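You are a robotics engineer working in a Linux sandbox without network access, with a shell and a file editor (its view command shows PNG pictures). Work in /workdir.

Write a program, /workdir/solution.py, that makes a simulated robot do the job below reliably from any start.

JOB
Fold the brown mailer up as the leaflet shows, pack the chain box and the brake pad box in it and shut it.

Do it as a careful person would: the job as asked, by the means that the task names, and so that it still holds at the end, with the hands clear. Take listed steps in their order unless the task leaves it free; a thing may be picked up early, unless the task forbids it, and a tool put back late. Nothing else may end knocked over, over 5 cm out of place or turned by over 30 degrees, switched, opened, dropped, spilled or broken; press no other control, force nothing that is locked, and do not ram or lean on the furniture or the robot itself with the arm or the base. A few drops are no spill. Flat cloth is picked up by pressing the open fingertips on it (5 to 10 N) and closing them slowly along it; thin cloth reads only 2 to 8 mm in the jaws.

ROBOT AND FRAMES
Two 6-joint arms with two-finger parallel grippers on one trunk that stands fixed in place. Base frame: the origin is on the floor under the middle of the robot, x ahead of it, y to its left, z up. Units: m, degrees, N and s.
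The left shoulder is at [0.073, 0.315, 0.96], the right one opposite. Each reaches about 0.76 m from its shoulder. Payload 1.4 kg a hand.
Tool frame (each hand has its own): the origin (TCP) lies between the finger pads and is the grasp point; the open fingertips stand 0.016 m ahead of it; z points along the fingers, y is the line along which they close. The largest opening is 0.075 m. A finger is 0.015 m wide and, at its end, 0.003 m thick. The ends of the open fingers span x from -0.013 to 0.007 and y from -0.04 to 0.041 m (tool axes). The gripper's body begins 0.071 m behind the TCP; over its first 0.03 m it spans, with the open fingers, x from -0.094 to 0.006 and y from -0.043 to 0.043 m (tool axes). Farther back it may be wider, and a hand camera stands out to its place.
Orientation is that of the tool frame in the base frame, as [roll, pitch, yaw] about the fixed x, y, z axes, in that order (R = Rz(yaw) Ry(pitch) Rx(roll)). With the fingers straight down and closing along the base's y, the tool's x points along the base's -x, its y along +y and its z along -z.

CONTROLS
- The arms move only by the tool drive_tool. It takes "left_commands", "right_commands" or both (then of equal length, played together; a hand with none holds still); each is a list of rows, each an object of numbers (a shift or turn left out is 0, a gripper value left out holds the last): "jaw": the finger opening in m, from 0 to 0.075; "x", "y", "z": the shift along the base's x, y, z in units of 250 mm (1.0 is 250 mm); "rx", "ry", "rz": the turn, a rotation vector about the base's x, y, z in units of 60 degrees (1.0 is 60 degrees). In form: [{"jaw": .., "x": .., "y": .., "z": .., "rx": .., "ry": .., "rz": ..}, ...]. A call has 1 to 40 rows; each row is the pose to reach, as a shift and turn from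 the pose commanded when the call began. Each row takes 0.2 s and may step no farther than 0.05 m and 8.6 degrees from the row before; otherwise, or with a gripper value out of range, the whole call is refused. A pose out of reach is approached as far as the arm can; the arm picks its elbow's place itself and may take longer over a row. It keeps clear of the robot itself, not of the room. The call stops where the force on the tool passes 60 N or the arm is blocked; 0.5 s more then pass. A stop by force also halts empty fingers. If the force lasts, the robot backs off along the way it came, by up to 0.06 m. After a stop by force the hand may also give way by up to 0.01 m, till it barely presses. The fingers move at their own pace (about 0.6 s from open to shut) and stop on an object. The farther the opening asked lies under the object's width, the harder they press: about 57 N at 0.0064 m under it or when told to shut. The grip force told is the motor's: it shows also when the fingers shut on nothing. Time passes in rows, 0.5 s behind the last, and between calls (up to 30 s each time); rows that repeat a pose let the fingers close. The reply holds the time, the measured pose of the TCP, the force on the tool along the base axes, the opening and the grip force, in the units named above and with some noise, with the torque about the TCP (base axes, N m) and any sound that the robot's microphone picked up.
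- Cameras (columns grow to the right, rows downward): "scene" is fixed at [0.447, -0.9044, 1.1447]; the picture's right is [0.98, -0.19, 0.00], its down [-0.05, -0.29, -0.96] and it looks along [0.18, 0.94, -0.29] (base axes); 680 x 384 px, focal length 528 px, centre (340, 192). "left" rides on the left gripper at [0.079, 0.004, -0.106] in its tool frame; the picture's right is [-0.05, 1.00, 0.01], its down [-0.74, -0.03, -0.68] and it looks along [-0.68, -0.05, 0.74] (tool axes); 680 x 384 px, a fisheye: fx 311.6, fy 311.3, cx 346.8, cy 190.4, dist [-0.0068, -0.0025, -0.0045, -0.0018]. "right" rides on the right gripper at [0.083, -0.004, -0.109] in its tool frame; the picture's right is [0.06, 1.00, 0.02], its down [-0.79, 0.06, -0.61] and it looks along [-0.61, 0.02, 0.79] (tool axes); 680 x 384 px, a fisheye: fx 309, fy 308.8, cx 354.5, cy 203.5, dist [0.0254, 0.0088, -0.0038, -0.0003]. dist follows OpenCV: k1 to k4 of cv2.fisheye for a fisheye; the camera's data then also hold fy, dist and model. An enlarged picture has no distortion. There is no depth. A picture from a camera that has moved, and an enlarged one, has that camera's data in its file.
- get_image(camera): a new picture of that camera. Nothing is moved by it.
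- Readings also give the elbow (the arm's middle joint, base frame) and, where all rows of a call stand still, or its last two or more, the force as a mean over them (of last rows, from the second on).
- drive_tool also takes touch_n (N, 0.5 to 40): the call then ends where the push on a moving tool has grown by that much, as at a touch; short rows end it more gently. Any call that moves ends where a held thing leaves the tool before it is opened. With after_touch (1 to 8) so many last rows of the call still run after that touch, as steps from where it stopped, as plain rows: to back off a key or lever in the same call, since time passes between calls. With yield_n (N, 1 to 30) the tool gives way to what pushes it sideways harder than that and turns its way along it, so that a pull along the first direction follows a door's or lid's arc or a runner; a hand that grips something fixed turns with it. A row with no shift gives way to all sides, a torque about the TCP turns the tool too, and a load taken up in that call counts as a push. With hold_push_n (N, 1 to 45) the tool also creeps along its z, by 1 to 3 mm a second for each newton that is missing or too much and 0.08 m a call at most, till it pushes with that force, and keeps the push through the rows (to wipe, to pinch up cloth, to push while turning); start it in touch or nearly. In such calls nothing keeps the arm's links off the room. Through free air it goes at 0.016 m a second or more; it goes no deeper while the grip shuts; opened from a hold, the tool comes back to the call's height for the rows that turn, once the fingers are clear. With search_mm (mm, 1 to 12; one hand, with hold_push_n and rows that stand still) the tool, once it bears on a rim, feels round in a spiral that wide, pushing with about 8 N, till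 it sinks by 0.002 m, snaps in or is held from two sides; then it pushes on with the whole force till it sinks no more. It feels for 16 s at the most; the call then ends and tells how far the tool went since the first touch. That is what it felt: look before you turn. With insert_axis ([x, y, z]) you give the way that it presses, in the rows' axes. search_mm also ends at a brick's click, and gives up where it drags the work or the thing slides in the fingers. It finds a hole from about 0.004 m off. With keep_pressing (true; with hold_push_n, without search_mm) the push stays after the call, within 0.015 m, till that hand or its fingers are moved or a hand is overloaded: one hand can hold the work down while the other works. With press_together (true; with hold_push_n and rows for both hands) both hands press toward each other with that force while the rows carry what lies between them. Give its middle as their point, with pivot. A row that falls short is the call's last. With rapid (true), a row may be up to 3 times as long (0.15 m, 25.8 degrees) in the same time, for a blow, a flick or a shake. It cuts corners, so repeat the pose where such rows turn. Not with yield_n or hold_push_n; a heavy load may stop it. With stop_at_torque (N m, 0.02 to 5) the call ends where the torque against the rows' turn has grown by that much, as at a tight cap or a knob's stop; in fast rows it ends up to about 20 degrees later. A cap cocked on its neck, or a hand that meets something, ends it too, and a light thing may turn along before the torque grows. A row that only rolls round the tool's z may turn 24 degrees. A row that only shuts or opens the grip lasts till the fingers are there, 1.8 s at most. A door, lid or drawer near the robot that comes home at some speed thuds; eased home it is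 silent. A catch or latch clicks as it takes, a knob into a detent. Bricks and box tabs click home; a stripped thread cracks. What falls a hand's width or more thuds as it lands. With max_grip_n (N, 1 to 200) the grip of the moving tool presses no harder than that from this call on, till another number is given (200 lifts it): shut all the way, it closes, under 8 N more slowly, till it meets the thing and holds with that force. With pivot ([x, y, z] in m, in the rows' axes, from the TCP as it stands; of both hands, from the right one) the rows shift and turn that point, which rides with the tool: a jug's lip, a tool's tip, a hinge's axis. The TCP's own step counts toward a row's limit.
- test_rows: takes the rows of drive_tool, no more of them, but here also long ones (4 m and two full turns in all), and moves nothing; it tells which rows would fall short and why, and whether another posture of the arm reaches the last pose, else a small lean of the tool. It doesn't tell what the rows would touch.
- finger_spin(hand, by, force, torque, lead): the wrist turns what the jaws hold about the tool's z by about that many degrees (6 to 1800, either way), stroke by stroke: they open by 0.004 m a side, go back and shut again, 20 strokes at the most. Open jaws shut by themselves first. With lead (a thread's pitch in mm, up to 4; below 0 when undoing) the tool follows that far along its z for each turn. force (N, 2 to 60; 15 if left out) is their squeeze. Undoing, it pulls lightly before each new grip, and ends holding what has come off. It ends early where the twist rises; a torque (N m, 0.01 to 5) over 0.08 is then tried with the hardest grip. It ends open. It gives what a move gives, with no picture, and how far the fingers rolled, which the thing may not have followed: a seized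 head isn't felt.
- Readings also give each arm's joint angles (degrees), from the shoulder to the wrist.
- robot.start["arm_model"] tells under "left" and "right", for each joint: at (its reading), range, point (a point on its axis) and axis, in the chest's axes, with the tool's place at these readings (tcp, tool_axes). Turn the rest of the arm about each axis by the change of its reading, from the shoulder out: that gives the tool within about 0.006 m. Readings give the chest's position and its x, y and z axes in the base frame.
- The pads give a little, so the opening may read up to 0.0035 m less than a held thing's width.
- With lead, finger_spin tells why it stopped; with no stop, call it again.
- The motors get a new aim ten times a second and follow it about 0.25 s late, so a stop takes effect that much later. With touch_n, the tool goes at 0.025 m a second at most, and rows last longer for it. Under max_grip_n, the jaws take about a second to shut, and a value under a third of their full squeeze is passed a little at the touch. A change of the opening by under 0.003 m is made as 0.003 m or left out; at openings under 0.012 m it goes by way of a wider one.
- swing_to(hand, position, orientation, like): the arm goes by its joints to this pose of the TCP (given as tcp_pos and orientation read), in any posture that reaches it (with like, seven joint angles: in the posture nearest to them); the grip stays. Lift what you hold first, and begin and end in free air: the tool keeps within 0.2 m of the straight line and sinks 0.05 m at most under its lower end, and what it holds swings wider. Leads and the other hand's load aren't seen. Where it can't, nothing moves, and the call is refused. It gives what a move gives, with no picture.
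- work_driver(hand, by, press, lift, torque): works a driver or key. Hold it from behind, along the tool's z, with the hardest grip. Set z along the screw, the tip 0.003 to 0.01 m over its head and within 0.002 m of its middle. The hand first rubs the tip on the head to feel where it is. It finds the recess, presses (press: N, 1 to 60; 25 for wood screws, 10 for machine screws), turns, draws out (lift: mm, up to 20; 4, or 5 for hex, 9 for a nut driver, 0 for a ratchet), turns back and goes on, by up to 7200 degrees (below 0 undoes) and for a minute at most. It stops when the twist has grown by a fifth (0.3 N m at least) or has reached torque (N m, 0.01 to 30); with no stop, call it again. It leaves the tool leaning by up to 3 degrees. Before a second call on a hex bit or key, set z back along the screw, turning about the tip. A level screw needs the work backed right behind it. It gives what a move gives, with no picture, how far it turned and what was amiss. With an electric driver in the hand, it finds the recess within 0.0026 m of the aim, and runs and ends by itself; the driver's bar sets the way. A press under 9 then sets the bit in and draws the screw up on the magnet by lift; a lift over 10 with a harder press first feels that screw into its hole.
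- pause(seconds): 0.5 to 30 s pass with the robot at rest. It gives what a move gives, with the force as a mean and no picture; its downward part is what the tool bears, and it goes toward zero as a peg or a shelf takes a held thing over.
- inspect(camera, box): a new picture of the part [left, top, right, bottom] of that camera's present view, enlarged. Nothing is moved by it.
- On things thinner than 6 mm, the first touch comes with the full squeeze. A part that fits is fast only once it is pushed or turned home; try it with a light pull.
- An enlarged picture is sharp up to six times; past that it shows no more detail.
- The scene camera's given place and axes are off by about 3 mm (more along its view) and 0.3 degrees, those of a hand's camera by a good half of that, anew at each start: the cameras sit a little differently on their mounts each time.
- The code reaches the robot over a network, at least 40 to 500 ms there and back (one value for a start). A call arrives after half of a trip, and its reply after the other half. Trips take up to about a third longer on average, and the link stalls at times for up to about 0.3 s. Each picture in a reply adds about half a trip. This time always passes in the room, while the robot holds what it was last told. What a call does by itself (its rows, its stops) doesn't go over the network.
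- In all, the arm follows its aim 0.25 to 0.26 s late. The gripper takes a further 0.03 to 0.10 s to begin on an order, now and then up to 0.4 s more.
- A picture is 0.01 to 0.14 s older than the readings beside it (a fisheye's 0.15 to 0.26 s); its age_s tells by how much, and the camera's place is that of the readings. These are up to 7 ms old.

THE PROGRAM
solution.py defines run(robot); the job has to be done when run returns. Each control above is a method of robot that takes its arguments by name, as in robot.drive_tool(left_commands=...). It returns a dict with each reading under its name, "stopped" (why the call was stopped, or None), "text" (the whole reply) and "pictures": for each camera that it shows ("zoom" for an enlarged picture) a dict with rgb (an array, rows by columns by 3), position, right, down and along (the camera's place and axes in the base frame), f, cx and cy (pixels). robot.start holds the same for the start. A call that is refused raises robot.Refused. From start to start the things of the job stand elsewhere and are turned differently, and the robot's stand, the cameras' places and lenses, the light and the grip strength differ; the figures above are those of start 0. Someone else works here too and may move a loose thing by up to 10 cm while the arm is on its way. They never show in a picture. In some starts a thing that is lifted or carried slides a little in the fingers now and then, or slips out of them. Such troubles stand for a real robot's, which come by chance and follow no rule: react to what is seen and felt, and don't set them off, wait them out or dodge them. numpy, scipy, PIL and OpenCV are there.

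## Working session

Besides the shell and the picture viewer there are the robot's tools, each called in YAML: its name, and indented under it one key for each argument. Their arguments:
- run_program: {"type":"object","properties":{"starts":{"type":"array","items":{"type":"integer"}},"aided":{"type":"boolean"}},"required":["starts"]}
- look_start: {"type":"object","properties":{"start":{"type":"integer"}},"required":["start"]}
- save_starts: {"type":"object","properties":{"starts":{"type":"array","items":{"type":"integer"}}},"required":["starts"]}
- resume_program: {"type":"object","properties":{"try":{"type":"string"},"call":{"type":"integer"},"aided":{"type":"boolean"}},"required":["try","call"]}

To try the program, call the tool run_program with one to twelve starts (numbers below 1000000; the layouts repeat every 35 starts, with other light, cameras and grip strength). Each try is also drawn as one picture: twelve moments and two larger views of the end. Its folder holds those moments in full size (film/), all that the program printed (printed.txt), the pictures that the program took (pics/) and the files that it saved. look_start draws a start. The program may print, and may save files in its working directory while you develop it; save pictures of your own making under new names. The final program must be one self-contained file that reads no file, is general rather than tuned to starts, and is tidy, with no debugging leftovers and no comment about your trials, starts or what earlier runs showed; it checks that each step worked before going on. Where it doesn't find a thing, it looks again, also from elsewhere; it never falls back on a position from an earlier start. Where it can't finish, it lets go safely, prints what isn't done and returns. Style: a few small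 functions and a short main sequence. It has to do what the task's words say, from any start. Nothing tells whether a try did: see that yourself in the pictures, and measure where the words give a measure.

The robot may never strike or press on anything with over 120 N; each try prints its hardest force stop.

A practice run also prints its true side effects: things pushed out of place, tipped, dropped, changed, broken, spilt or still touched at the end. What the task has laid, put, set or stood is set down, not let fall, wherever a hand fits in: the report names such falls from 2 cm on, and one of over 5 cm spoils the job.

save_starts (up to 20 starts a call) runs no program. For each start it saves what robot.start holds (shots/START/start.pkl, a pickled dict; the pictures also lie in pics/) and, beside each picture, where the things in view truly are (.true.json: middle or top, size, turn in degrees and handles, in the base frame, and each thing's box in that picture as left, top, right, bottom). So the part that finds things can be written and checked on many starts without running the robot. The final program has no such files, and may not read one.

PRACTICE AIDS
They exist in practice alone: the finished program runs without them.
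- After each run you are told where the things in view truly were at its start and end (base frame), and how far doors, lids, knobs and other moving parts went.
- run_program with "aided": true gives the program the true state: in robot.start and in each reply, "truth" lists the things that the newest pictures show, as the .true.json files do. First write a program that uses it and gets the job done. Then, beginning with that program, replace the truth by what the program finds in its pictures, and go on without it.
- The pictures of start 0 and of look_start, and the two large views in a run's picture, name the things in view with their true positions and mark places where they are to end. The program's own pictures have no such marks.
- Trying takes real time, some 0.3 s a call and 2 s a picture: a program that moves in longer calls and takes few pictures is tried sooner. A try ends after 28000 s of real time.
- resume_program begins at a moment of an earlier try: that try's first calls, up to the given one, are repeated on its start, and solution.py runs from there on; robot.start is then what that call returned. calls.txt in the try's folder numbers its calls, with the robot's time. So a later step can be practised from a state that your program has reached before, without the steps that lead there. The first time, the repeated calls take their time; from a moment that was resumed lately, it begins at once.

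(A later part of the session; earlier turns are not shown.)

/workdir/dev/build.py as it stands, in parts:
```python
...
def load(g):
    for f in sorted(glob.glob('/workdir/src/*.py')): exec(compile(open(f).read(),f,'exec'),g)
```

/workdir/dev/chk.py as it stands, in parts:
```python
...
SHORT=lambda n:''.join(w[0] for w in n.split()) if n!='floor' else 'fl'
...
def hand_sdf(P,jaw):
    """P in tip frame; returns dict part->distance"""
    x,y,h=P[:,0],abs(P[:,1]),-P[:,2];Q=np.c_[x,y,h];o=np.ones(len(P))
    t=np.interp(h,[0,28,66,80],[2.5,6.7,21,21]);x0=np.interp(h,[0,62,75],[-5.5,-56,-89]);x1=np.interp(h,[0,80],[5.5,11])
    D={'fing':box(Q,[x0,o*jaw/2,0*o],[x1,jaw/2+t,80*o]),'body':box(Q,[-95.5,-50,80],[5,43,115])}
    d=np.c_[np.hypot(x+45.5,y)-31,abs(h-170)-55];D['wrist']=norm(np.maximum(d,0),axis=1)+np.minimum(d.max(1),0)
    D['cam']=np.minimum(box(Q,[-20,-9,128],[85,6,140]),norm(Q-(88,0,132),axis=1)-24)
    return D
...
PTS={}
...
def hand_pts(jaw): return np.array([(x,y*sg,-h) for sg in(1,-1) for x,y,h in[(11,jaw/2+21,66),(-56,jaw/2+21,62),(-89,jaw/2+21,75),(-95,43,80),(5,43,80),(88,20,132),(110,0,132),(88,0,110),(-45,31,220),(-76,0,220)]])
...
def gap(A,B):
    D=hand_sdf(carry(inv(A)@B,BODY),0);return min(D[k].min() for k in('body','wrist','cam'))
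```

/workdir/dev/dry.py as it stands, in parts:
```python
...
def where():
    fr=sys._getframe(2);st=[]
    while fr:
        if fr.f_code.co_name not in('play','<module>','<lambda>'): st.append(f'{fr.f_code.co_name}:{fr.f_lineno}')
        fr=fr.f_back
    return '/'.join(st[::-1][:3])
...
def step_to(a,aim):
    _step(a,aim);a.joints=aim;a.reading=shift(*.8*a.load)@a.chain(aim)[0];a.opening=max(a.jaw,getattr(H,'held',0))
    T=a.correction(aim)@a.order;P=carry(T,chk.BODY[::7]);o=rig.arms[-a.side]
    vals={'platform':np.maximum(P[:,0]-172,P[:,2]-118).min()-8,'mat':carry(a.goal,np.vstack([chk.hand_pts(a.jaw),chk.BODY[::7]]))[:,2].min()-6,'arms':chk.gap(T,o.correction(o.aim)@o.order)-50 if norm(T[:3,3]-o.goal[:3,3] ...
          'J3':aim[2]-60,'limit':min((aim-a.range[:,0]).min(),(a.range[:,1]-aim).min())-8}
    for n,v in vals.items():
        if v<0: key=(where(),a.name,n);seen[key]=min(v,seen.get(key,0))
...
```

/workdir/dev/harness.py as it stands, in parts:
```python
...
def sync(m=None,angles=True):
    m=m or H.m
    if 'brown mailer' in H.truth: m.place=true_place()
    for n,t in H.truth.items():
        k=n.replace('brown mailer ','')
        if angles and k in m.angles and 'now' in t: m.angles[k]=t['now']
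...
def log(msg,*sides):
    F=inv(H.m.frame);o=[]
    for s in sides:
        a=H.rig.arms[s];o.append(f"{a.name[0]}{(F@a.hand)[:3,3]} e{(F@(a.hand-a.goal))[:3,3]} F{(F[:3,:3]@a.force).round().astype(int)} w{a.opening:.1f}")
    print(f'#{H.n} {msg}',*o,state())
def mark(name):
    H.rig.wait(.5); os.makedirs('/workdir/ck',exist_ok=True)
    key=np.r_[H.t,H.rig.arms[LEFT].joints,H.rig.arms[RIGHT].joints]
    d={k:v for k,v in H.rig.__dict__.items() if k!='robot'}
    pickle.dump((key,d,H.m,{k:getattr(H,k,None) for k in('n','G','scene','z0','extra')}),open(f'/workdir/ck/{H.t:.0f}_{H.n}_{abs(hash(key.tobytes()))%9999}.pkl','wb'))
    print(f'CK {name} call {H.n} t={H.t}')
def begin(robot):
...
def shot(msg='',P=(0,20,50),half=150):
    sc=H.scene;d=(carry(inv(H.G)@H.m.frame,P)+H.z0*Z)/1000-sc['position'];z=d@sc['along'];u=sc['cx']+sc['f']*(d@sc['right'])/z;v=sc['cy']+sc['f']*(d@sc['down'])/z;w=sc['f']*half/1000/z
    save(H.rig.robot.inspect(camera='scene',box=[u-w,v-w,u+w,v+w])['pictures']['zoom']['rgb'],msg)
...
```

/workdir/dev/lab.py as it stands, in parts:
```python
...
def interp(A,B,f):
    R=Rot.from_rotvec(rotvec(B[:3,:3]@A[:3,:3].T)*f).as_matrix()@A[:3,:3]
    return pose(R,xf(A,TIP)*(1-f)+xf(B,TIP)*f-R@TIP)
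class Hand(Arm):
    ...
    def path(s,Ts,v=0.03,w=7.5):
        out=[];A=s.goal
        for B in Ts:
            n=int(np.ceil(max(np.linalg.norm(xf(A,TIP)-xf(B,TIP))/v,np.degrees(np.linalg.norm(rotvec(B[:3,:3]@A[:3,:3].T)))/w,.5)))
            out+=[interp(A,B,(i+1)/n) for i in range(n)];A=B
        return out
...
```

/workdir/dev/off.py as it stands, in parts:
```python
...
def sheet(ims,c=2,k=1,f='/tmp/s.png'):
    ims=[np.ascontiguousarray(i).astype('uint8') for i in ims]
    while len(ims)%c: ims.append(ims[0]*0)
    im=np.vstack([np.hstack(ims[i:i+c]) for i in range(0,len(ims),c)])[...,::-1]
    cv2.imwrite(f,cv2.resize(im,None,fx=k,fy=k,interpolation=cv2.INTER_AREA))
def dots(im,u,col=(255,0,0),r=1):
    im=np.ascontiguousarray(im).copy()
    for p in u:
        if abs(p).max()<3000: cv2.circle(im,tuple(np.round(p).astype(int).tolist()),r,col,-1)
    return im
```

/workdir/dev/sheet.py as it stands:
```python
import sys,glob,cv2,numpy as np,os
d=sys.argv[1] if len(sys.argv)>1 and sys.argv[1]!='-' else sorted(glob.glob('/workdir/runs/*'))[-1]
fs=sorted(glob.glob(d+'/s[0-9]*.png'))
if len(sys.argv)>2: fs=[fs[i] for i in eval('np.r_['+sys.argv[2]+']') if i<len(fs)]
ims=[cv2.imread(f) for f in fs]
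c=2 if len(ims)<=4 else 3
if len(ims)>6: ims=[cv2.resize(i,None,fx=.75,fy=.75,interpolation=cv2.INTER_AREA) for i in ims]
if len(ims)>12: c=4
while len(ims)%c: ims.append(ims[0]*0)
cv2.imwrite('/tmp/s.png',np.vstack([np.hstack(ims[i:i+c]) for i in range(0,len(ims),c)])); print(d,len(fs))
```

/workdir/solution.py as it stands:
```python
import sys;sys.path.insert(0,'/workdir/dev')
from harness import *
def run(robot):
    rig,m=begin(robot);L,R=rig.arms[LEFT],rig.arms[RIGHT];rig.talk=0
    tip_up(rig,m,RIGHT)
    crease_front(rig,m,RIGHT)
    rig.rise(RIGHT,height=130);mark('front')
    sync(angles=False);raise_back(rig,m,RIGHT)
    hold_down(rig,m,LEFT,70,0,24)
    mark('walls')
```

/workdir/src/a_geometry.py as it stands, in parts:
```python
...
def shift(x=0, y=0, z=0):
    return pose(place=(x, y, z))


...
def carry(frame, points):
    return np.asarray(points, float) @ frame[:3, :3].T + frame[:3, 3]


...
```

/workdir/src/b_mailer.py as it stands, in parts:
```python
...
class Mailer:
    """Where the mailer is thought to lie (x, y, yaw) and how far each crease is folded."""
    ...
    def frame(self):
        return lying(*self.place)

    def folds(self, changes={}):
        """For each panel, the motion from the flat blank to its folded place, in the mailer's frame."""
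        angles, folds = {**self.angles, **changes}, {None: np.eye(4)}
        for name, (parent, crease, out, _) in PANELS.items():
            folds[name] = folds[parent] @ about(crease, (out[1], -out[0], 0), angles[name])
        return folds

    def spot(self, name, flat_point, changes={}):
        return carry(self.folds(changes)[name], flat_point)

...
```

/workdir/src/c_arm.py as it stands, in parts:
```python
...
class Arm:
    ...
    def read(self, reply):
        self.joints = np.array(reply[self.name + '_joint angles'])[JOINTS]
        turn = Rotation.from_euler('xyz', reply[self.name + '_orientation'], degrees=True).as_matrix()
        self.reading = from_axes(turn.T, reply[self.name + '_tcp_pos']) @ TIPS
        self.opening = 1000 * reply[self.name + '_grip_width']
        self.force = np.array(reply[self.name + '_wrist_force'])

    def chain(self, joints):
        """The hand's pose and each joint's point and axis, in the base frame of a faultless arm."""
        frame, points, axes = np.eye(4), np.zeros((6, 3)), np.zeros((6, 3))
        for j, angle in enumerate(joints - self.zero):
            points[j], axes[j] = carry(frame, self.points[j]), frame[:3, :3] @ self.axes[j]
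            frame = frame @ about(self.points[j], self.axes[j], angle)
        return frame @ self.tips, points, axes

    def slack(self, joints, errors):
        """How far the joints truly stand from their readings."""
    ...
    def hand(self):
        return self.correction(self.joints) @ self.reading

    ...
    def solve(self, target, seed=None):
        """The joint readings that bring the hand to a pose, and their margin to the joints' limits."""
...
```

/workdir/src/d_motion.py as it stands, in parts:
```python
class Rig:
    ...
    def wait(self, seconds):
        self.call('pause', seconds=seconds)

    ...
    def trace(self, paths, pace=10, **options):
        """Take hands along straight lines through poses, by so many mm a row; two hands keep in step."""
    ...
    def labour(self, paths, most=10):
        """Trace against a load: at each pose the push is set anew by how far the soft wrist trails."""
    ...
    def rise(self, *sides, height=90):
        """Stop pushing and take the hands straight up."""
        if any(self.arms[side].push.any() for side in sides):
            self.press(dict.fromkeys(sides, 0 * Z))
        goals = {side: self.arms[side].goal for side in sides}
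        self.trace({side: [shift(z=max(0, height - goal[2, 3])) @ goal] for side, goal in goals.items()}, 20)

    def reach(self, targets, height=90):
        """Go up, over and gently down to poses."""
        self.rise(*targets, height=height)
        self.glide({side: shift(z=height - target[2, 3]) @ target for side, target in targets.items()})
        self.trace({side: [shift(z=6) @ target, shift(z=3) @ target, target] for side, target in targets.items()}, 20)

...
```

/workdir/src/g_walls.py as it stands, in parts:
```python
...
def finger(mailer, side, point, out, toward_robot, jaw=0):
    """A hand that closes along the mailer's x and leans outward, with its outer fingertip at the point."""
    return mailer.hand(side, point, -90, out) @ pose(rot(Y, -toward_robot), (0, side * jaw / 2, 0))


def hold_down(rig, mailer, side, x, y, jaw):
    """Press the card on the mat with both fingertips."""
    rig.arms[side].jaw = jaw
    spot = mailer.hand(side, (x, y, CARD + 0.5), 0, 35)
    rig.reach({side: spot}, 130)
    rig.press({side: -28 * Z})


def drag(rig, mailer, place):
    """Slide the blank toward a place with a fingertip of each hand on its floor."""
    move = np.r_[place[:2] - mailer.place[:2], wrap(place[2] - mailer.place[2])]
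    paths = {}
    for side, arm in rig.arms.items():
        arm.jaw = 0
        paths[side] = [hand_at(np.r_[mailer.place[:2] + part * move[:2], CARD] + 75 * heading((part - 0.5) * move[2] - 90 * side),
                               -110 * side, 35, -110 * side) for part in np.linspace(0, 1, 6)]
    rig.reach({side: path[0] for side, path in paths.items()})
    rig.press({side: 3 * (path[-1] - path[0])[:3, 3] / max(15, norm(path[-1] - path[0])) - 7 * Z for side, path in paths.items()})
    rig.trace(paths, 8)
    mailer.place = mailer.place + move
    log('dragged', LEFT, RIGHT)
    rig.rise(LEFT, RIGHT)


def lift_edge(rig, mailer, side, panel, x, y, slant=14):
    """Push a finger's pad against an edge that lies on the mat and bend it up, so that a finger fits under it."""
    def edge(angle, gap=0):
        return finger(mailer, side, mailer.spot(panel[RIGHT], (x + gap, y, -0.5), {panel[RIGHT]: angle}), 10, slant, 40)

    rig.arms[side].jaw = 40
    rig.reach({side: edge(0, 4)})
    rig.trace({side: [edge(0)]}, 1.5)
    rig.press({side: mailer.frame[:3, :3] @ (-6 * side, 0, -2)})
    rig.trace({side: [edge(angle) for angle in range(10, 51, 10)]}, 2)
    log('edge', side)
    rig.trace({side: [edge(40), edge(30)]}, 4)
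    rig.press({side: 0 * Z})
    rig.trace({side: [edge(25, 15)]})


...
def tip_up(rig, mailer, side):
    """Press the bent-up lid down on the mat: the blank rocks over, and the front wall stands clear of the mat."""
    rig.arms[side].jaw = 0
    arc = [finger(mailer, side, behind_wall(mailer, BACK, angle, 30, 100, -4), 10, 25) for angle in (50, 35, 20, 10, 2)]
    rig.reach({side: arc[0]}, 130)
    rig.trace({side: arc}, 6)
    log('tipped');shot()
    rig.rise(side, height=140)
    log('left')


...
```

resume_program:
  try: "036_start1"
  call: 91
  aided: true

```text
start 1: the program ran to its end; ended at 327 s after 72 calls; force stops 0; side effects: wm box is still touched; picture: runs/042_start1/film.png
truly, at the start (base frame, m): brown mailer middle [0.404, -0.023, 0.743], turned -88.0 degrees; chain box middle [0.486, 0.253, 0.751], turned 136.0 degrees; brown mailer inside top [0.408, -0.022, 0.744], turned -88.0 degrees; brake pad box middle [0.362, -0.309, 0.75], turned 136.0 degrees; brown mailer left front ear middle [0.315, 0.088, 0.743], turned to -0.0 degrees (shut 90.0, open 0.0); brown mailer right front ear middle [0.324, -0.14, 0.743], turned to -0.0 degrees (shut 90.0, open 0.0); brown mailer right wall top middle [0.41, -0.182, 0.743], turned to 0.0 degrees (shut 90.0, open 0.0); brown mailer right inner wall middle [0.411, -0.217, 0.743], turned to 0.0 degrees (shut 90.0, open 0.0); brown mailer left outer wall middle [0.399, 0.102, 0.743], turned to -0.0 degrees (shut 90.0, open 0.0); brown mailer right outer wall middle [0.409, -0.147, 0.743], turned to -0.0 degrees (shut 90.0, open 0.0); brown mailer left wall top middle [0.398, 0.137, 0.743], turned to 0.0 degrees (shut 90.0, open 0.0); brown mailer front wall middle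 [0.319, -0.026, 0.743], turned to 0.0 degrees (shut 90.0, open 0.0); brown mailer left inner wall middle [0.396, 0.171, 0.743], turned to 0.0 degrees (shut 90.0, open 0.0); brown mailer left back ear middle [0.483, 0.094, 0.743], turned to 0.0 degrees (shut 90.0, open 0.0); brown mailer right back ear middle [0.492, -0.133, 0.743], turned to 0.0 degrees (shut 90.0, open 0.0); brown mailer back wall middle [0.489, -0.019, 0.743], turned to -0.0 degrees (shut 90.0, open 0.0)
truly, at the end (base frame, m): brown mailer middle [0.399, -0.028, 0.743], turned -87.0 degrees; chain box middle [0.486, 0.253, 0.751], turned 136.0 degrees; brown mailer inside top [0.403, -0.028, 0.744], turned -87.0 degrees; brake pad box middle [0.362, -0.309, 0.75], turned 136.0 degrees; brown mailer left outer wall middle [0.393, 0.097, 0.743], turned to 0.0 degrees (shut 90.0, open 0.0); brown mailer left front ear middle [0.335, 0.083, 0.773], turned to -1.1 degrees (shut 90.0, open 0.0); brown mailer left back ear middle [0.453, 0.088, 0.772], turned to -1.2 degrees (shut 90.0, open 0.0); brown mailer left wall top middle [0.391, 0.132, 0.743], turned to -0.0 degrees (shut 90.0, open 0.0); brown mailer right lid wing middle [0.467, -0.128, 0.858], turned to 24.5 degrees (shut 90.0, open 0.0); brown mailer front wall middle [0.341, -0.031, 0.774], turned to 82.7 degrees (shut 90.0, open 0.0); brown mailer back wall middle [0.458, -0.025, 0.774], turned to 79.9 degrees (shut 90.0, open 0.0); brown mailer right back ear middle [0.463, -0.139, 0.772], turned to -1.2 degrees (shut 90.0, open 0.0); brown mailer left inner wall middle [0.39, 0.166, 0.743], turned to 0.0 degrees (shut 90.0, open 0.0); brown mailer left lid wing middle [0.467, 0.08, 0.857], turned to 0.0 degrees (shut 90.0, open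 0.0); brown mailer lid middle [0.472, -0.025, 0.857], turned to 1.2 degrees (shut 90.0, open 0.0); brown mailer right wall top middle [0.406, -0.188, 0.743], turned to -0.0 degrees (shut 90.0, open 0.0)
truly, parts that move: brown mailer left front ear turns from 90 (shut) to 0 (open) degrees: -0 at the start, -10.5 to -0 on the way, -1.1 at the end; brown mailer right front ear turns from 90 (shut) to 0 (open) degrees: -0 at the start, -10.5 to -0 on the way, -1.1 at the end; brown mailer right wall top turns from 90 (shut) to 0 (open) degrees: 0 at the start, 0 to 0 on the way, -0 at the end; brown mailer right inner wall turns from 90 (shut) to 0 (open) degrees: 0 at the start, 0 to 0 on the way, 0 at the end; brown mailer left outer wall turns from 90 (shut) to 0 (open) degrees: -0 at the start, -0 to 2.6 on the way, 0 at the end; brown mailer right outer wall turns from 90 (shut) to 0 (open) degrees: -0 at the start, -0 to 0.8 on the way, 0 at the end; brown mailer left wall top turns from 90 (shut) to 0 (open) degrees: 0 at the start, -0.2 to 4.1 on the way, -0 at the end; brown mailer front wall turns from 90 (shut) to 0 (open) degrees: 0 at the start, 0 to 139.9 on the way, 82.7 at the end
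resume mismatch 0.0
#95 tipped M[0.3 5.  0. ] tilt23 bw=22 rlw=20
#97 left M[0.3 5.  0. ] tilt23 bw=22 rlw=20
#101 under r[  45.8 -104.5    3.1] e[ 0.8 -0.2 -0.7] F[ 0 -1  2] w0.0 M[0.3 5.  0. ] tilt23 bw=22
#106 down r[  45.9 -105.1    2.7] e[ 0.9 -0.7 -1.1] F[1 0 1] w0.0 M[2.2 3.9 0. ] bw=21 fw=15 low=1 rlw=20 row=1
#122 rel M[0.3 6.  0. ] bw=21 fw=83 lfe=-1 rfe=-1 rlw=20
CK front call 124 t=218.0
#144 moved M[  2.4 -11.1   0. ] lfe=-1 rlw=25
#157 rel M[-0.1 -1.   0. ] lbe=-1 lfe=-1 l=1 rbe=-1 rlw=25
CK walls call 163 t=327.4
```

```bash
cd /workdir && sed -n '/^#12[4-9]/,$p' runs/042_start1/trace.txt
```

```text
#124 mark/wait | 
#125 reach/rise/press L[10 33 5] e[0 2 2] w30 R[47 -95 130] e[2 1 0] w0 | M[401 -24 -87]
#126 reach/rise/trace L[8 31 127] e[-1 -1 -3] w30 | M[405 -24 -87] tilt=22
#127 hold_down/reach/glide L[-30 -2 129] e[0 0 -1] w30 | 
#128 hold_down/reach/trace L[-30 -3 5] e[0 -1 1] w30 | M[402 -24 -87] bw=21 tilt=0
#129 raise_back/hold_down/press L[-39 -11 -7] e[-9 -9 -11] p[0 0 -28] w30 | 
#130 reach/rise/trace L[-38 -10 -7] e[-9 -9 -11] p[0 0 -28] w30 | 
#131 raise_back/reach/glide R[163 158 130] e[-2 -1 1] w0 | 
#132 raise_back/reach/trace R[165 158 19] e[0 -1 0] w0 | 
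#133 raise_back/labour/trace R[64 160 19] e[3 0 -1] w0 | rlw=51
#134 raise_back/labour/trace R[61 153 30] e[0 -2 -7] p[-1 0 0] w0 | rlw=49 bw=29
#135 raise_back/labour/trace R[61 146 57] e[0 1 0] p[-1 0 1] w0 | rlw=44 bw=41
#136 raise_back/labour/trace R[62 129 79] e[1 2 -1] p[-1 0 2] w0 | rlw=38 l=4 bw=54
#137 raise_back/labour/trace R[63 106 92] e[2 3 -3] p[-1 0 2] w0 | rlw=29 bw=66
#138 raise_back/labour/trace R[62 82 106] e[1 6 1] p[-2 -1 3] w0 | rlw=25 bw=81 l=1 tf=-4
#139 raise_back/trace R[166 158 31] e[1 2 1] w0 | bw=34
#140 reach/rise/press L[-27 2 5] e[2 3 2] w75 | M[390 -27 -87] bw=29
#141 reach/rise/trace L[-29 -2 128] e[0 -1 -2] w75 | 
#142 hold_down/reach/glide L[-201 0 129] e[-1 0 -1] w75 | tf=-1
#143 hold_down/reach/trace L[-200 0 5] e[0 0 1] w75 | 
#144 raise_back/hold_down/press L[-204 -9 -3] e[-4 -9 -7] p[0 0 -28] w75 | 
#145 raise_back/labour/trace L[-207 2 -3] e[-4 -9 -7] p[0 0 -28] w75 R[62 154 36] e[2 0 -1] w0 | rlw=28 low=3 tilt=5
#146 raise_back/labour/trace R[60 145 56] e[0 0 -1] w0 | liw=2 lwt=2 bw=34 tilt=7
#147 raise_back/labour/trace R[59 126 81] e[-1 0 2] p[0 0 1] w0 | M[391 -25 -87] liw=4 lwt=4 bw=40 tilt=10
#148 raise_back/labour/trace R[60 105 95] e[0 3 -1] w0 | rlw=26 bw=56
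#149 raise_back/labour/trace R[60 78 104] e[0 3 -1] p[0 -1 0] w0 | bw=78
#150 raise_back/labour/trace R[52 49 109] e[2 3 2] p[0 -1 1] w0 | bw=100
#151 raise_back/labour/trace R[38 13 102] e[-2 -4 2] p[-1 -2 1] w0 | M[390 -27 -87] liw=0 l=4 lwt=-0 low=-0 bw=115 tilt=0
#152 raise_back/labour/trace R[29 -11 88] e[-1 -3 2] p[-1 -1 0] w0 | bw=128
#153 raise_back/labour/trace R[28 -23 77] e[-2 0 3] p[0 -1 0] w0 | l=6 bw=135
#154 raise_back/trace R[28 -25 66] e[-2 -2 2] p[0 -1 -2] w0 | l=12 bw=138 lbe=-3 rbe=-3
#155 raise_back/shot | 
#156 raise_back/wait | l=10 lbe=-6 rbe=-6
#157 raise_back/trace R[165 125 79] e[0 -1 0] w0 | rbe=-1 lbe=-1 l=1
#158 reach/rise/press L[-203 11 4] e[0 0 1] w24 R[165 127 79] e[0 1 0] w0 | M[391 -30 -87]
#159 reach/rise/trace L[-201 11 127] e[1 0 -3] w24 | 
#160 hold_down/reach/glide L[-72 -2 131] e[-2 -2 1] w24 | bw=80
#161 hold_down/reach/trace L[-70 -1 5] e[0 -1 1] w24 | 
#162 hold_down/press L[-78 -8 -6] e[-8 -8 -9] p[0 0 -28] w24 | 
#163 mark/wait | 
```

```bash
cd /workdir/dev && cat > t.py <<'E'
from off import *
ims=[]
for st in (0,3,7,12,20,22,25,30):
    s=pickle.load(open(f'/workdir/shots/{st}/start.pkl','rb'));a=Arm(s,RIGHT);p=s['pictures']['scene']
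    h,P,A=a.chain(a.joints)
    def px(Q):
        d=Q/1000-p['position'];z=d@p['along'];return np.c_[p['cx']+p['f']*(d@p['right'])/z,p['cy']+p['f']*(d@p['down'])/z]
    if st==0: print(carry(inv(h),P),A@h[:3,:3],a.joints)
    u=px(P[4:5])[0]
    print(st,u)
    if u[1]>30:
        im=dots(p['rgb'],px(P[4]+np.arange(-100,101,20)[:,None]*A[4]));im=dots(im,px(P[3:]),(0,255,0),2);im=dots(im,px(carry(h,[(-45,0,-z) for z in range(0,260,20)])),(0,255,255))
        ims.append(cv2.resize(im[:260,:340],None,fx=2,fy=2))
sheet(ims[:2])
E
python t.py
```

```text
[[ 233.2   105.2    51.59]
 [ 214.61   97.94   10.66]
 [ 191.37   86.44 -252.05]
 [ -45.32   -0.7  -256.3 ]
 [ -82.58  -13.65 -182.34]
 [ -45.52    0.02 -147.  ]] [[ 0.01 -0.01 -1.  ]
 [-0.35  0.94 -0.01]
 [-0.35  0.94 -0.01]
 [-0.35  0.94 -0.01]
 [ 0.94  0.35  0.  ]
 [-0.   -0.    1.  ]] [-20.3   5.7  97.2  77.2  90.6 -20.2]
0 [149.9   20.37]
3 [284.5    5.97]
7 [145.79 -29.3 ]
12 [136.59  28.24]
20 [318.94  26.21]
22 [310.    -1.34]
25 [287.16  22.66]
30 [522.46 325.43]
```

View /tmp/s.png

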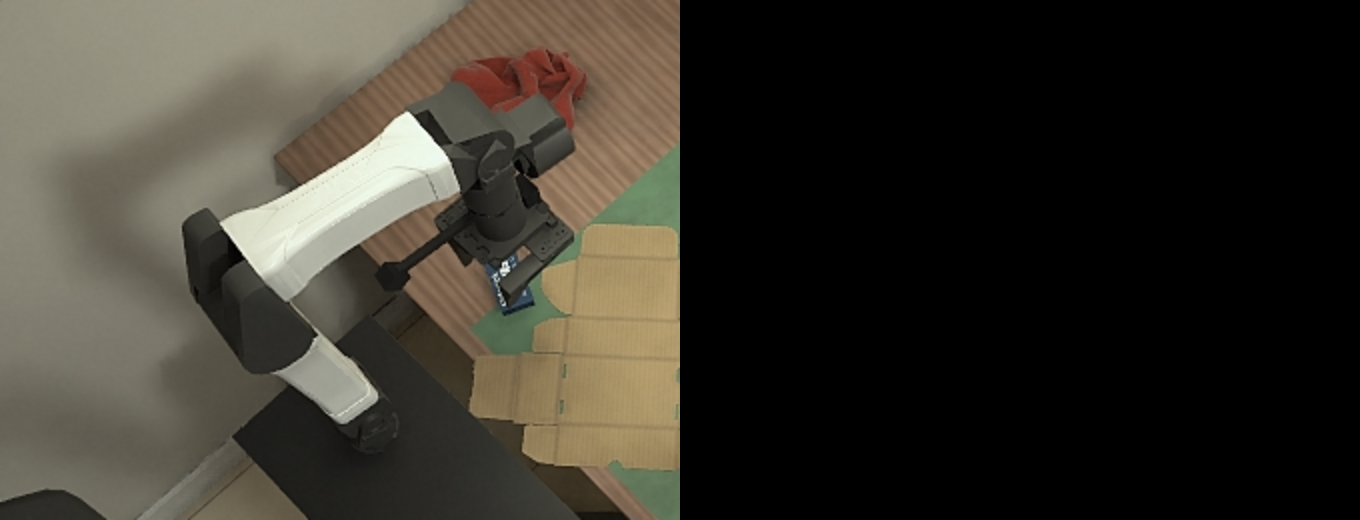

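```bash
cd /workdir/dev && cat >> chk.py <<'E'
def cyl(P,a,b,r):
    u=(b-a)/norm(b-a);t=(P-(a+b)/2)@u;d=np.c_[norm(P-(a+b)/2-t[:,None]*u,axis=1)-r,abs(t)-norm(b-a)/2];return norm(np.maximum(d,0),axis=1)+np.minimum(d.max(1),0)
def arm_sdf(side,T,q,W,jaw):
    a=ARMS[side];h,p,ax=a.chain(q+a.slack(q,a.errors));p=carry(T@inv(h),p);c=carry(T,(-45.5,0,-182.3));u=(p[4]-c)/norm(p[4]-c)
    D=hand_sdf(carry(inv(T),W),jaw);D['j5']=cyl(W,c+30*u,c+100*u,32);D['fore']=np.minimum(cyl(W,p[2],p[3],38),norm(W-p[3],axis=1)-45)
    return D,c+85*u
def clear(m,side,T,ch={},jaw=0,touch=(),other=None,step=3,hmin=35):
    q,mg=ARMS[side].solve(T);F=m.folds(ch);o={'lim':mg,'J3':q[2]-55}
    names=np.concatenate([[n]*len(P[::step]) for n,P in PTS.items()]);W=np.vstack([carry(m.frame@F[n],P[::step]) for n,P in PTS.items()])
    D,j5=arm_sdf(side,T,q,W,jaw);h=-carry(inv(T),W)[:,2]
    D['fing']=np.where(np.isin(names,touch)&(h<hmin),99,D['fing']+8*np.isin(names,touch))
    for k,d in D.items(): o[SHORT(names[d.argmin()])+':'+k]=d.min()-1.5
    P=carry(T,np.vstack([hand_pts(jaw),BODY[::11]]));o['mat']=min(P[:,2].min(),j5[2]-35);o['plat']=np.maximum(P[:,0]-172,P[:,2]-118).min()
    if other is not None: o['arms']=gap(T,other)-45
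    return o
def show(o,thr=14): return ' '.join(f'{k}{v:.0f}' for k,v in sorted(o.items(),key=lambda e:e[1]) if v<thr)
def best(m,side,make,grid,ch={},jaw=0,touch=(),other=None,top=4,label='',**kw):
    R=[]
    for g in grid:
        T=make(*g)
        if ARMS[side].solve(T)[1]<3: continue
        o=clear(m,side,T,ch,jaw,touch,other,**kw);R.append((min(o.values()),g,o))
    R.sort(key=lambda r:-r[0]);print(label,' | '.join(f"{g} {v:.0f} {show(o,v+3)}" for v,g,o in R[:top]))
BODY=BODY[::3]
E
sed -i 's/chk.BODY\[::7\]/chk.BODY[::3]/g' dry.py
cat > t.py <<'E'
from chk import *
from itertools import product
m=Mailer((405,0,-90));m.angles.update({BACK:86,FRONT:86,WING[1]:25})
for wall,ear in((BACK,BACK_EAR),(FRONT,FRONT_EAR)):
  way = PANELS[wall][2][1]
  for angle in (-15,35,85,135):
    ch={ear[RIGHT]: max(angle,0)}
    P=m.spot(ear[1],(127,way*90,-6),{ear[1]:angle})
    best(m,1,lambda c,l,t:m.hand(1,P,c,l,t),product((-90,-45,0,45),(15,30,45),(-90,-60,-30,0)),ch,0,[ear[1]],label=f'{wall} {angle}',top=5)
  m.angles[ear[1]]=72
E
time python t.py
```

```text
back wall -15 (-45, 45, 0) 23 rw:body23 | (-90, 45, 0) 22 J322 | (-90, 30, 0) 18 J318 | (-90, 15, 0) 12 J312 rw:body12 | (-90, 45, -30) 7 rw:body7
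back wall 35 (-90, 45, 0) 19 rw:body19 | (0, 45, -60) 17 rw:body17 | (-90, 45, -30) 13 rw:body13 | (45, 45, -30) 11 lim11 | (-45, 45, -90) 8 rw:body8 rw:fing9
back wall 85 (0, 30, -90) 22 fw:body22 | (45, 15, -90) 21 lim21 | (-90, 45, -90) 20 rw:body20 | (45, 15, -60) 18 lim18 | (45, 45, -30) 16 lim16 rw:body19
back wall 135 (0, 30, -60) 23 rw:body23 | (0, 30, -90) 22 fw:body22 | (45, 30, -30) 19 lim19 | (-90, 45, -90) 18 rw:body18 | (-45, 45, -60) 16 tf:body16
front wall -15 (0, 45, 0) 32 fw:fing32 | (-45, 30, -30) 31 fw:fing31 | (0, 30, -30) 31 fw:fing31 lim31 | (0, 30, 0) 31 fw:fing31 | (45, 30, -90) 31 plat31 lim31 fw:fing32
front wall 35 (-90, 45, -30) 32 fw:fing32 lim34 | (-90, 30, -60) 32 fw:fing32 rw:body33 | (0, 45, 0) 32 row:fing32 | (-45, 45, -30) 31 row:fing31 lim31 | (0, 30, 0) 31 fw:fing31
front wall 85 (0, 30, -30) 23 fw:fing23 | (0, 15, -60) 22 fw:fing22 | (0, 45, -30) 21 fw:fing21 | (0, 15, -90) 20 fw:fing20 | (-45, 30, -60) 20 fw:fing20
front wall 135 (0, 15, -30) 20 fw:fing20 tf:j523 | (0, 45, 0) 20 rw:body20 | (0, 15, -60) 17 fw:fing17 | (0, 15, -90) 16 fw:fing16 | (-45, 15, -90) 14 l:body14 fw:fing14 tf:j516
real	0m2.440s
user	0m2.616s
sys	0m0.024s
```

```bash
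cd /workdir && python - <<'E'
s=open('src/d_motion.py').read()
s=s.replace('''    def reach(self, targets, height=90):
        """Go up, over and gently down to poses."""
        self.rise(*targets, height=height)
''','''    def reach(self, targets, jaw, height=120):
        """Go up, over and gently down to poses."""
        self.rise(*targets, height=height)
        for side in targets:
            self.arms[side].jaw = jaw
''')
open('src/d_motion.py','w').write(s)
s=open('src/g_walls.py').read()
s=s.replace("    rig.arms[side].jaw = jaw\n","").replace("rig.reach({side: spot}, 130)","rig.reach({side: spot}, jaw)")
s=s.replace("    rig.arms[side].jaw = 40\n    rig.reach({side: edge(0, 4)})","    rig.reach({side: edge(0, 4)}, 40, 90)")
s=s.replace("    rig.arms[side].jaw = 0\n","").replace("}, 130)","}, 0, 130)").replace("}, 140)","}, 0, 140)").replace("for side, path in paths.items()})\n    rig.press","for side, path in paths.items()}, 0)\n    rig.press")
open('src/g_walls.py','w').write(s)
E
cat > src/h_sides.py <<'E'
def ear_pose(mailer, side, wall, ear, angle):
    way = PANELS[wall][2][1]
    point = mailer.spot(ear[RIGHT], (127, way * 84, np.interp(angle, (0, 70), (-8, -4))), {ear[RIGHT]: angle, wall: np.interp(angle, (0, 30), (80, 88))})
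    if wall == BACK:
        return mailer.hand(side, point, -90, 45, np.interp(angle, (10, 85), (0, -80)))
    return mailer.hand(side, point, 0, 38, -15)


def fold_ear(rig, mailer, side, wall, ear):
    at = lambda angle: ear_pose(mailer, side, wall, ear, angle)
    arc = [at(angle) for angle in (-15, 10, 35, 60, 85, 105, 125)]
    rig.reach({side: shift(*mailer.frame[:3, 0] * 30 * side) @ arc[0]}, 0, 90)
    rig.labour({side: arc}, 5)
    shot()
    rig.wait(5)
    rig.arms[side].push = 0 * Z
    rig.trace({side: [at(105), at(85), at(50), shift(*mailer.frame[:3, 0] * 45 * side) @ at(35)]})
    log('ear')


def raise_side(rig, mailer, side):
    lift_edge(rig, mailer, side, OUTER, 223.4, 0)
    arc = [finger(mailer, side, mailer.spot(OUTER[RIGHT], (205, -8, -under), {OUTER[RIGHT]: angle}), lean, 20, 40)
           for angle, under, lean in ((12, 10, 45), (30, 10, 45), (50, 6, 40), (70, 2, 30), (90, 0, 25))]
    rig.trace({side: [shift(*mailer.frame[:3, 0] * 35 * side) @ arc[0]]})
    rig.labour({side: arc}, 6)
    shot()


E
cat > solution.py <<'E'
import sys;sys.path.insert(0,'/workdir/dev')
from harness import *
def run(robot):
    rig,m=begin(robot);L,R=rig.arms[LEFT],rig.arms[RIGHT];rig.talk=0
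    sync(angles=False);hold_down(rig,m,LEFT,70,0,24)
    sync(angles=False);fold_ear(rig,m,RIGHT,BACK,BACK_EAR)
    sync(angles=False);fold_ear(rig,m,RIGHT,FRONT,FRONT_EAR)
    mark('ears')
    sync(angles=False);raise_side(rig,m,RIGHT)
    mark('raised')
E
python dev/dry.py 163; cd dev;cat > t.py <<'E'
from chk import *
m=Mailer((405,0,-90));m.angles.update({BACK:86,FRONT:86,WING[1]:25})
for wall,ear in((BACK,BACK_EAR),(FRONT,FRONT_EAR)):
  for angle in (-15,10,35,50,60,70,85,105,125):
    print(angle,show(clear(m,1,ear_pose(m,1,wall,ear,angle),{ear[1]:max(0,angle)},0,[ear[1]])),end=' | ')
  m.angles[ear[1]]=72
E
python t.py
```

```text
calls 208
-15  | 10  | 35 rw:body14 | 50 rw:body2 rw:fing11 | 60 rw:fing1 rw:body2 | 70 rw:fing3 rw:body6 | 85 rw:body12 | 105 rw:body11 | 125 rw:body7 | -15  | 10  | 35  | 50  | 60  | 70  | 85  | 105  | 125  | 
```

```bash
cd /workdir/dev;cat > t.py <<'E'
from chk import *
from itertools import product
m=Mailer((405,0,-90));m.angles.update({BACK:86,FRONT:86,WING[1]:25});ear=BACK_EAR
R=[]
for g in product((-90,-70,-45,-20,0,20),(40,48,56),(-60,-45,-30,-15,0,10)):
  v=[]
  for angle in (-15,35,70,125):
    T=m.hand(1,m.spot(ear[1],(127,84,-6),{ear[1]:angle}),*g)
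    o=clear(m,1,T,{ear[1]:max(0,angle)},0,[ear[1]]);v.append((min(o.values()),show(o,min(o.values())+.1)))
  R.append((min(v)[0],g,[x[1] for x in v]))
for r in sorted(R)[::-1][:8]: print(*r[1:])
E
python t.py
```

```text
(20, 56, -30) ['rw:body0', 'row:fing25', 'rfe:body21', 'rfe:body4']
(20, 56, -15) ['rw:fing0', 'rw:body15', 'rw:body19', 'rw:body2']
(-90, 56, -60) ['rw:body-3', 'rw:body15', 'rw:body21', 'rw:body11']
(20, 48, -60) ['rw:body-3', 'rfe:body0', 'fw:fing6', 'rfe:body-4']
(0, 56, -15) ['rw:fing-1', 'rw:body12', 'rw:body5', 'rw:body-5']
(-70, 56, -45) ['rw:body1', 'rw:body14', 'rw:body16', 'rw:fing-5']
(20, 48, -45) ['rw:body-5', 'rfe:body16', 'rfe:body14', 'rfe:body1']
(0, 56, -60) ['rw:body2', 'rfe:body4', 'rfe:body1', 'rfe:body-6']
```

```bash
cd /workdir && sed -i 's/-90, 45, np.interp(angle, (10, 85), (0, -80)))/-90, 55, np.interp(angle, (-15, 35, 125), (-20, -55, -70)))/' src/h_sides.py && python dev/dry.py 163
```

```text
calls 208
```

resume_program:
  try: "042_start1"
  call: 163
  aided: true

```text
start 1: the program ran to its end; ended at 429 s after 50 calls; force stops 0; side effects: wm box is still touched; picture: runs/043_start1/film.png
truly, at the start (base frame, m): brown mailer middle [0.404, -0.023, 0.743], turned -88.0 degrees; chain box middle [0.486, 0.253, 0.751], turned 136.0 degrees; brown mailer inside top [0.408, -0.022, 0.744], turned -88.0 degrees; brake pad box middle [0.362, -0.309, 0.75], turned 136.0 degrees; brown mailer left front ear middle [0.315, 0.088, 0.743], turned to -0.0 degrees (shut 90.0, open 0.0); brown mailer right front ear middle [0.324, -0.14, 0.743], turned to -0.0 degrees (shut 90.0, open 0.0); brown mailer right wall top middle [0.41, -0.182, 0.743], turned to 0.0 degrees (shut 90.0,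 open 0.0); brown mailer right inner wall middle [0.411, -0.217, 0.743], turned to 0.0 degrees (shut 90.0, open 0.0); brown mailer left outer wall middle [0.399, 0.102, 0.743], turned to -0.0 degrees (shut 90.0, open 0.0); brown mailer right outer wall middle [0.409, -0.147, 0.743], turned to -0.0 degrees (shut 90.0, open 0.0); brown mailer left wall top middle [0.398, 0.137, 0.743], turned to 0.0 degrees (shut 90.0, open 0.0); brown mailer front wall middle [0.319, -0.026, 0.743], turned to 0.0 degrees (shut 90.0, open 0.0); brown mailer left inner wall middle [0.396, 0.171, 0.743], turned to 0.0 degrees (shut 90.0, open 0.0); brown mailer left back ear middle [0.483, 0.094, 0.743], turned to 0.0 degrees (shut 90.0, open 0.0); brown mailer right back ear middle [0.492, -0.133, 0.743], turned to 0.0 degrees (shut 90.0, open 0.0); brown mailer back wall middle [0.489, -0.019, 0.743], turned to -0.0 degrees (shut 90.0, open 0.0)
truly, at the end (base frame, m): brown mailer middle [0.416, -0.019, 0.743], turned -78.0 degrees; chain box middle [0.486, 0.253, 0.751], turned 136.0 degrees; brown mailer inside top [0.42, -0.018, 0.744], turned -78.0 degrees; brake pad box middle [0.362, -0.309, 0.75], turned 136.0 degrees; brown mailer left outer wall middle [0.389, 0.104, 0.743], turned to 0.7 degrees (shut 90.0, open 0.0); brown mailer left front ear middle [0.335, 0.08, 0.773], turned to -1.1 degrees (shut 90.0, open 0.0); brown mailer left back ear middle [0.451, 0.105, 0.772], turned to -1.2 degrees (shut 90.0, open 0.0); brown mailer right lid wing middle [0.503, -0.105, 0.858], turned to 24.5 degrees (shut 90.0, open 0.0); brown mailer left wall top middle [0.382, 0.138, 0.744], turned to -0.0 degrees (shut 90.0, open 0.0); brown mailer front wall middle [0.359, -0.031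, 0.774], turned to 82.6 degrees (shut 90.0, open 0.0); brown mailer back wall middle [0.475, -0.006, 0.774], turned to 78.8 degrees (shut 90.0, open 0.0); brown mailer right back ear middle [0.474, -0.107, 0.777], turned to 67.3 degrees (shut 90.0, open 0.0); brown mailer left inner wall middle [0.375, 0.171, 0.744], turned to 0.0 degrees (shut 90.0, open 0.0); brown mailer right front ear middle [0.384, -0.142, 0.773], turned to 2.5 degrees (shut 90.0, open 0.0); brown mailer lid middle [0.491, -0.002, 0.856], turned to 0.1 degrees (shut 90.0, open 0.0); brown mailer left lid wing middle [0.468, 0.1, 0.856], turned to 0.0 degrees (shut 90.0, open 0.0)
truly, parts that move: brown mailer left front ear turns from 90 (shut) to 0 (open) degrees: -0 at the start, -10.5 to -0 on the way, -1.1 at the end; brown mailer right front ear turns from 90 (shut) to 0 (open) degrees: -0 at the start, -10.5 to 14.6 on the way, 2.5 at the end; brown mailer right wall top turns from 90 (shut) to 0 (open) degrees: 0 at the start, 0 to 35.6 on the way, 23.4 at the end; brown mailer right inner wall turns from 90 (shut) to 0 (open) degrees: 0 at the start, -1.2 to 9.8 on the way, -0.6 at the end; brown mailer left outer wall turns from 90 (shut) to 0 (open) degrees: -0 at the start, -0 to 2.6 on the way, 0.7 at the end; brown mailer right outer wall turns from 90 (shut) to 0 (open) degrees: -0 at the start, -2.6 to 2.9 on the way, -0 at the end; brown mailer left wall top turns from 90 (shut) to 0 (open) degrees: 0 at the start, -0.2 to 4.1 on the way, -0 at the end; brown mailer front wall turns from 90 (shut) to 0 (open) degrees: 0 at the start, 0 to 139.9 on the way, 82.6 at the end
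resume mismatch 0.0
#181 ear M[ 0.  0. -0.] bw=79 fw=83 lbe=-1 lfe=-1 rbe=67 rfe=-1 rlw=24
#194 ear M[-10.4  16.4  10. ] bw=79 fw=83 lbe=-1 lfe=-1 low=1 rfe=2 rwt=1
CK ears call 195 t=387.7
#202 edge r[138.1  -4.4 104.7] e[-20.7  -4.3   1.3] F[ 0 -1 -1] w40.2 M[-0.  0. -0.] bw=79 fw=83 lbe=-1 lfe=-1 low=1 rbe=67 rfe=2 rlw=24 rwt=13
CK raised call 213 t=429.1
```

```bash
cd /workdir && cut -d' ' -f1,3- runs/043_start1/trace.txt; python dev/sheet.py -
```

```text
#164 L[-72 1 5] e[1 1 2] w24 R[162 127 79] e[0 1 0] w0 | M[392 -31 -88] rlw=24 fw=83 bw=80
#165 L[-73 0 120] e[0 0 0] w24 | 
#166 L[-70 -1 121] e[0 -1 1] w24 | 
#167 L[-68 0 5] e[2 0 1] w24 | 
#168 L[-77 -7 -6] e[-7 -7 -10] p[0 0 -28] w24 | 
#169 L[-78 -10 -6] e[-7 -8 -10] p[0 0 -28] w24 R[159 127 88] e[0 -1 -2] w0 | 
#170 R[153 78 89] e[0 0 -1] w0 | 
#171 R[153 77 28] e[0 -1 0] w0 | 
#172 R[124 78 28] e[1 0 0] w0 | 
#173 R[131 61 31] e[3 1 0] w0 | rbe=13 bw=85
#174 R[126 43 33] e[2 3 1] p[-1 0 0] w0 | rbe=36
#175 R[111 24 32] e[-3 -2 -1] p[-1 -1 0] w0 | rbe=64
#176 R[98 18 32] e[-1 -1 -1] p[-1 -1 0] w0 | rbe=82
#177 R[85 17 32] e[0 -1 -1] p[-1 0 0] w0 | rbe=98
#178 R[73 21 33] e[-1 -1 0] p[-1 0 0] w0 | rbe=117 bw=81
#179 | 
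#180 | 
#181 R[170 41 33] e[0 1 1] w0 | rbe=67 bw=79
#182 R[170 38 91] e[0 -2 1] w0 | 
#183 R[154 -77 89] e[1 1 -1] w0 | 
#184 R[154 -78 28] e[1 0 0] w0 | 
#185 R[124 -78 28] e[0 -1 0] w0 | 
#186 R[127 -60 31] e[-1 0 0] w0 | rfe=3
#187 R[125 -47 30] e[0 -7 -2] w0 | rfe=11 fw=95
#188 R[119 -33 29] e[5 -7 -4] p[0 1 0] w0 | M[395 -29 -86] rfe=15 lfe=-3 row=-2 rwt=2 fw=105
#189 L[-81 -9 -6] e[-10 -7 -10] p[0 0 -28] w24 R[106 -20 31] e[7 -1 -2] p[-1 3 1] w0 | M[402 -25 -82] fw=108
#190 L[-83 -8 -6] e[-12 -6 -10] p[0 0 -28] w23 R[83 -11 37] e[-2 7 4] p[-3 4 2] w0 | M[408 -21 -78] rfe=8 lfe=-5 fw=111
#191 R[68 -13 39] e[-5 9 6] p[-3 3 1] w0 | rfe=2 row=0
#192 | 
#193 | 
#194 R[170 -40 32] e[0 0 0] w0 | lfe=-1 fw=83
#195 | 
#196 L[-75 -11 -6] e[-13 -3 -10] p[0 0 -28] w23 R[168 -88 89] e[0 -1 -1] w0 | 
#197 R[208 0 89] e[0 0 -1] w40 | 
#198 R[207 0 4] e[-1 0 1] w40 | 
#199 | 
#200 R[201 -1 4] e[-3 -1 1] p[-6 0 -2] w41 | 
#201 R[163 -5 76] e[-20 -5 2] p[-6 0 -2] w40 | rwt=13
#202 R[138 -4 105] e[-21 -4 1] p[-6 0 -2] w40 | 
#203 R[166 -6 71] e[-21 -6 3] p[-6 0 -2] w40 | 
#204 R[187 -1 69] e[0 -1 1] w40 | 
#205 R[206 -2 65] e[1 -2 1] w40 | 
#206 R[227 -8 27] e[1 0 0] w40 | 
#207 R[195 -6 26] e[4 2 -2] w40 | rwt=17
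#208 R[182 -9 61] e[0 -1 -1] p[-1 0 0] w40 | riw=10 rwt=36 row=3
#209 R[153 -10 97] e[-2 -2 2] p[-1 0 1] w40 | riw=-1 rwt=23 row=-0
#210 R[117 -9 117] e[-1 -1 2] p[-1 0 0] w40 | 
#211 R[76 -7 122] e[0 1 0] p[-1 0 0] w40 | 
#212 | 
#213 | 
/workdir/runs/043_start1 3
```

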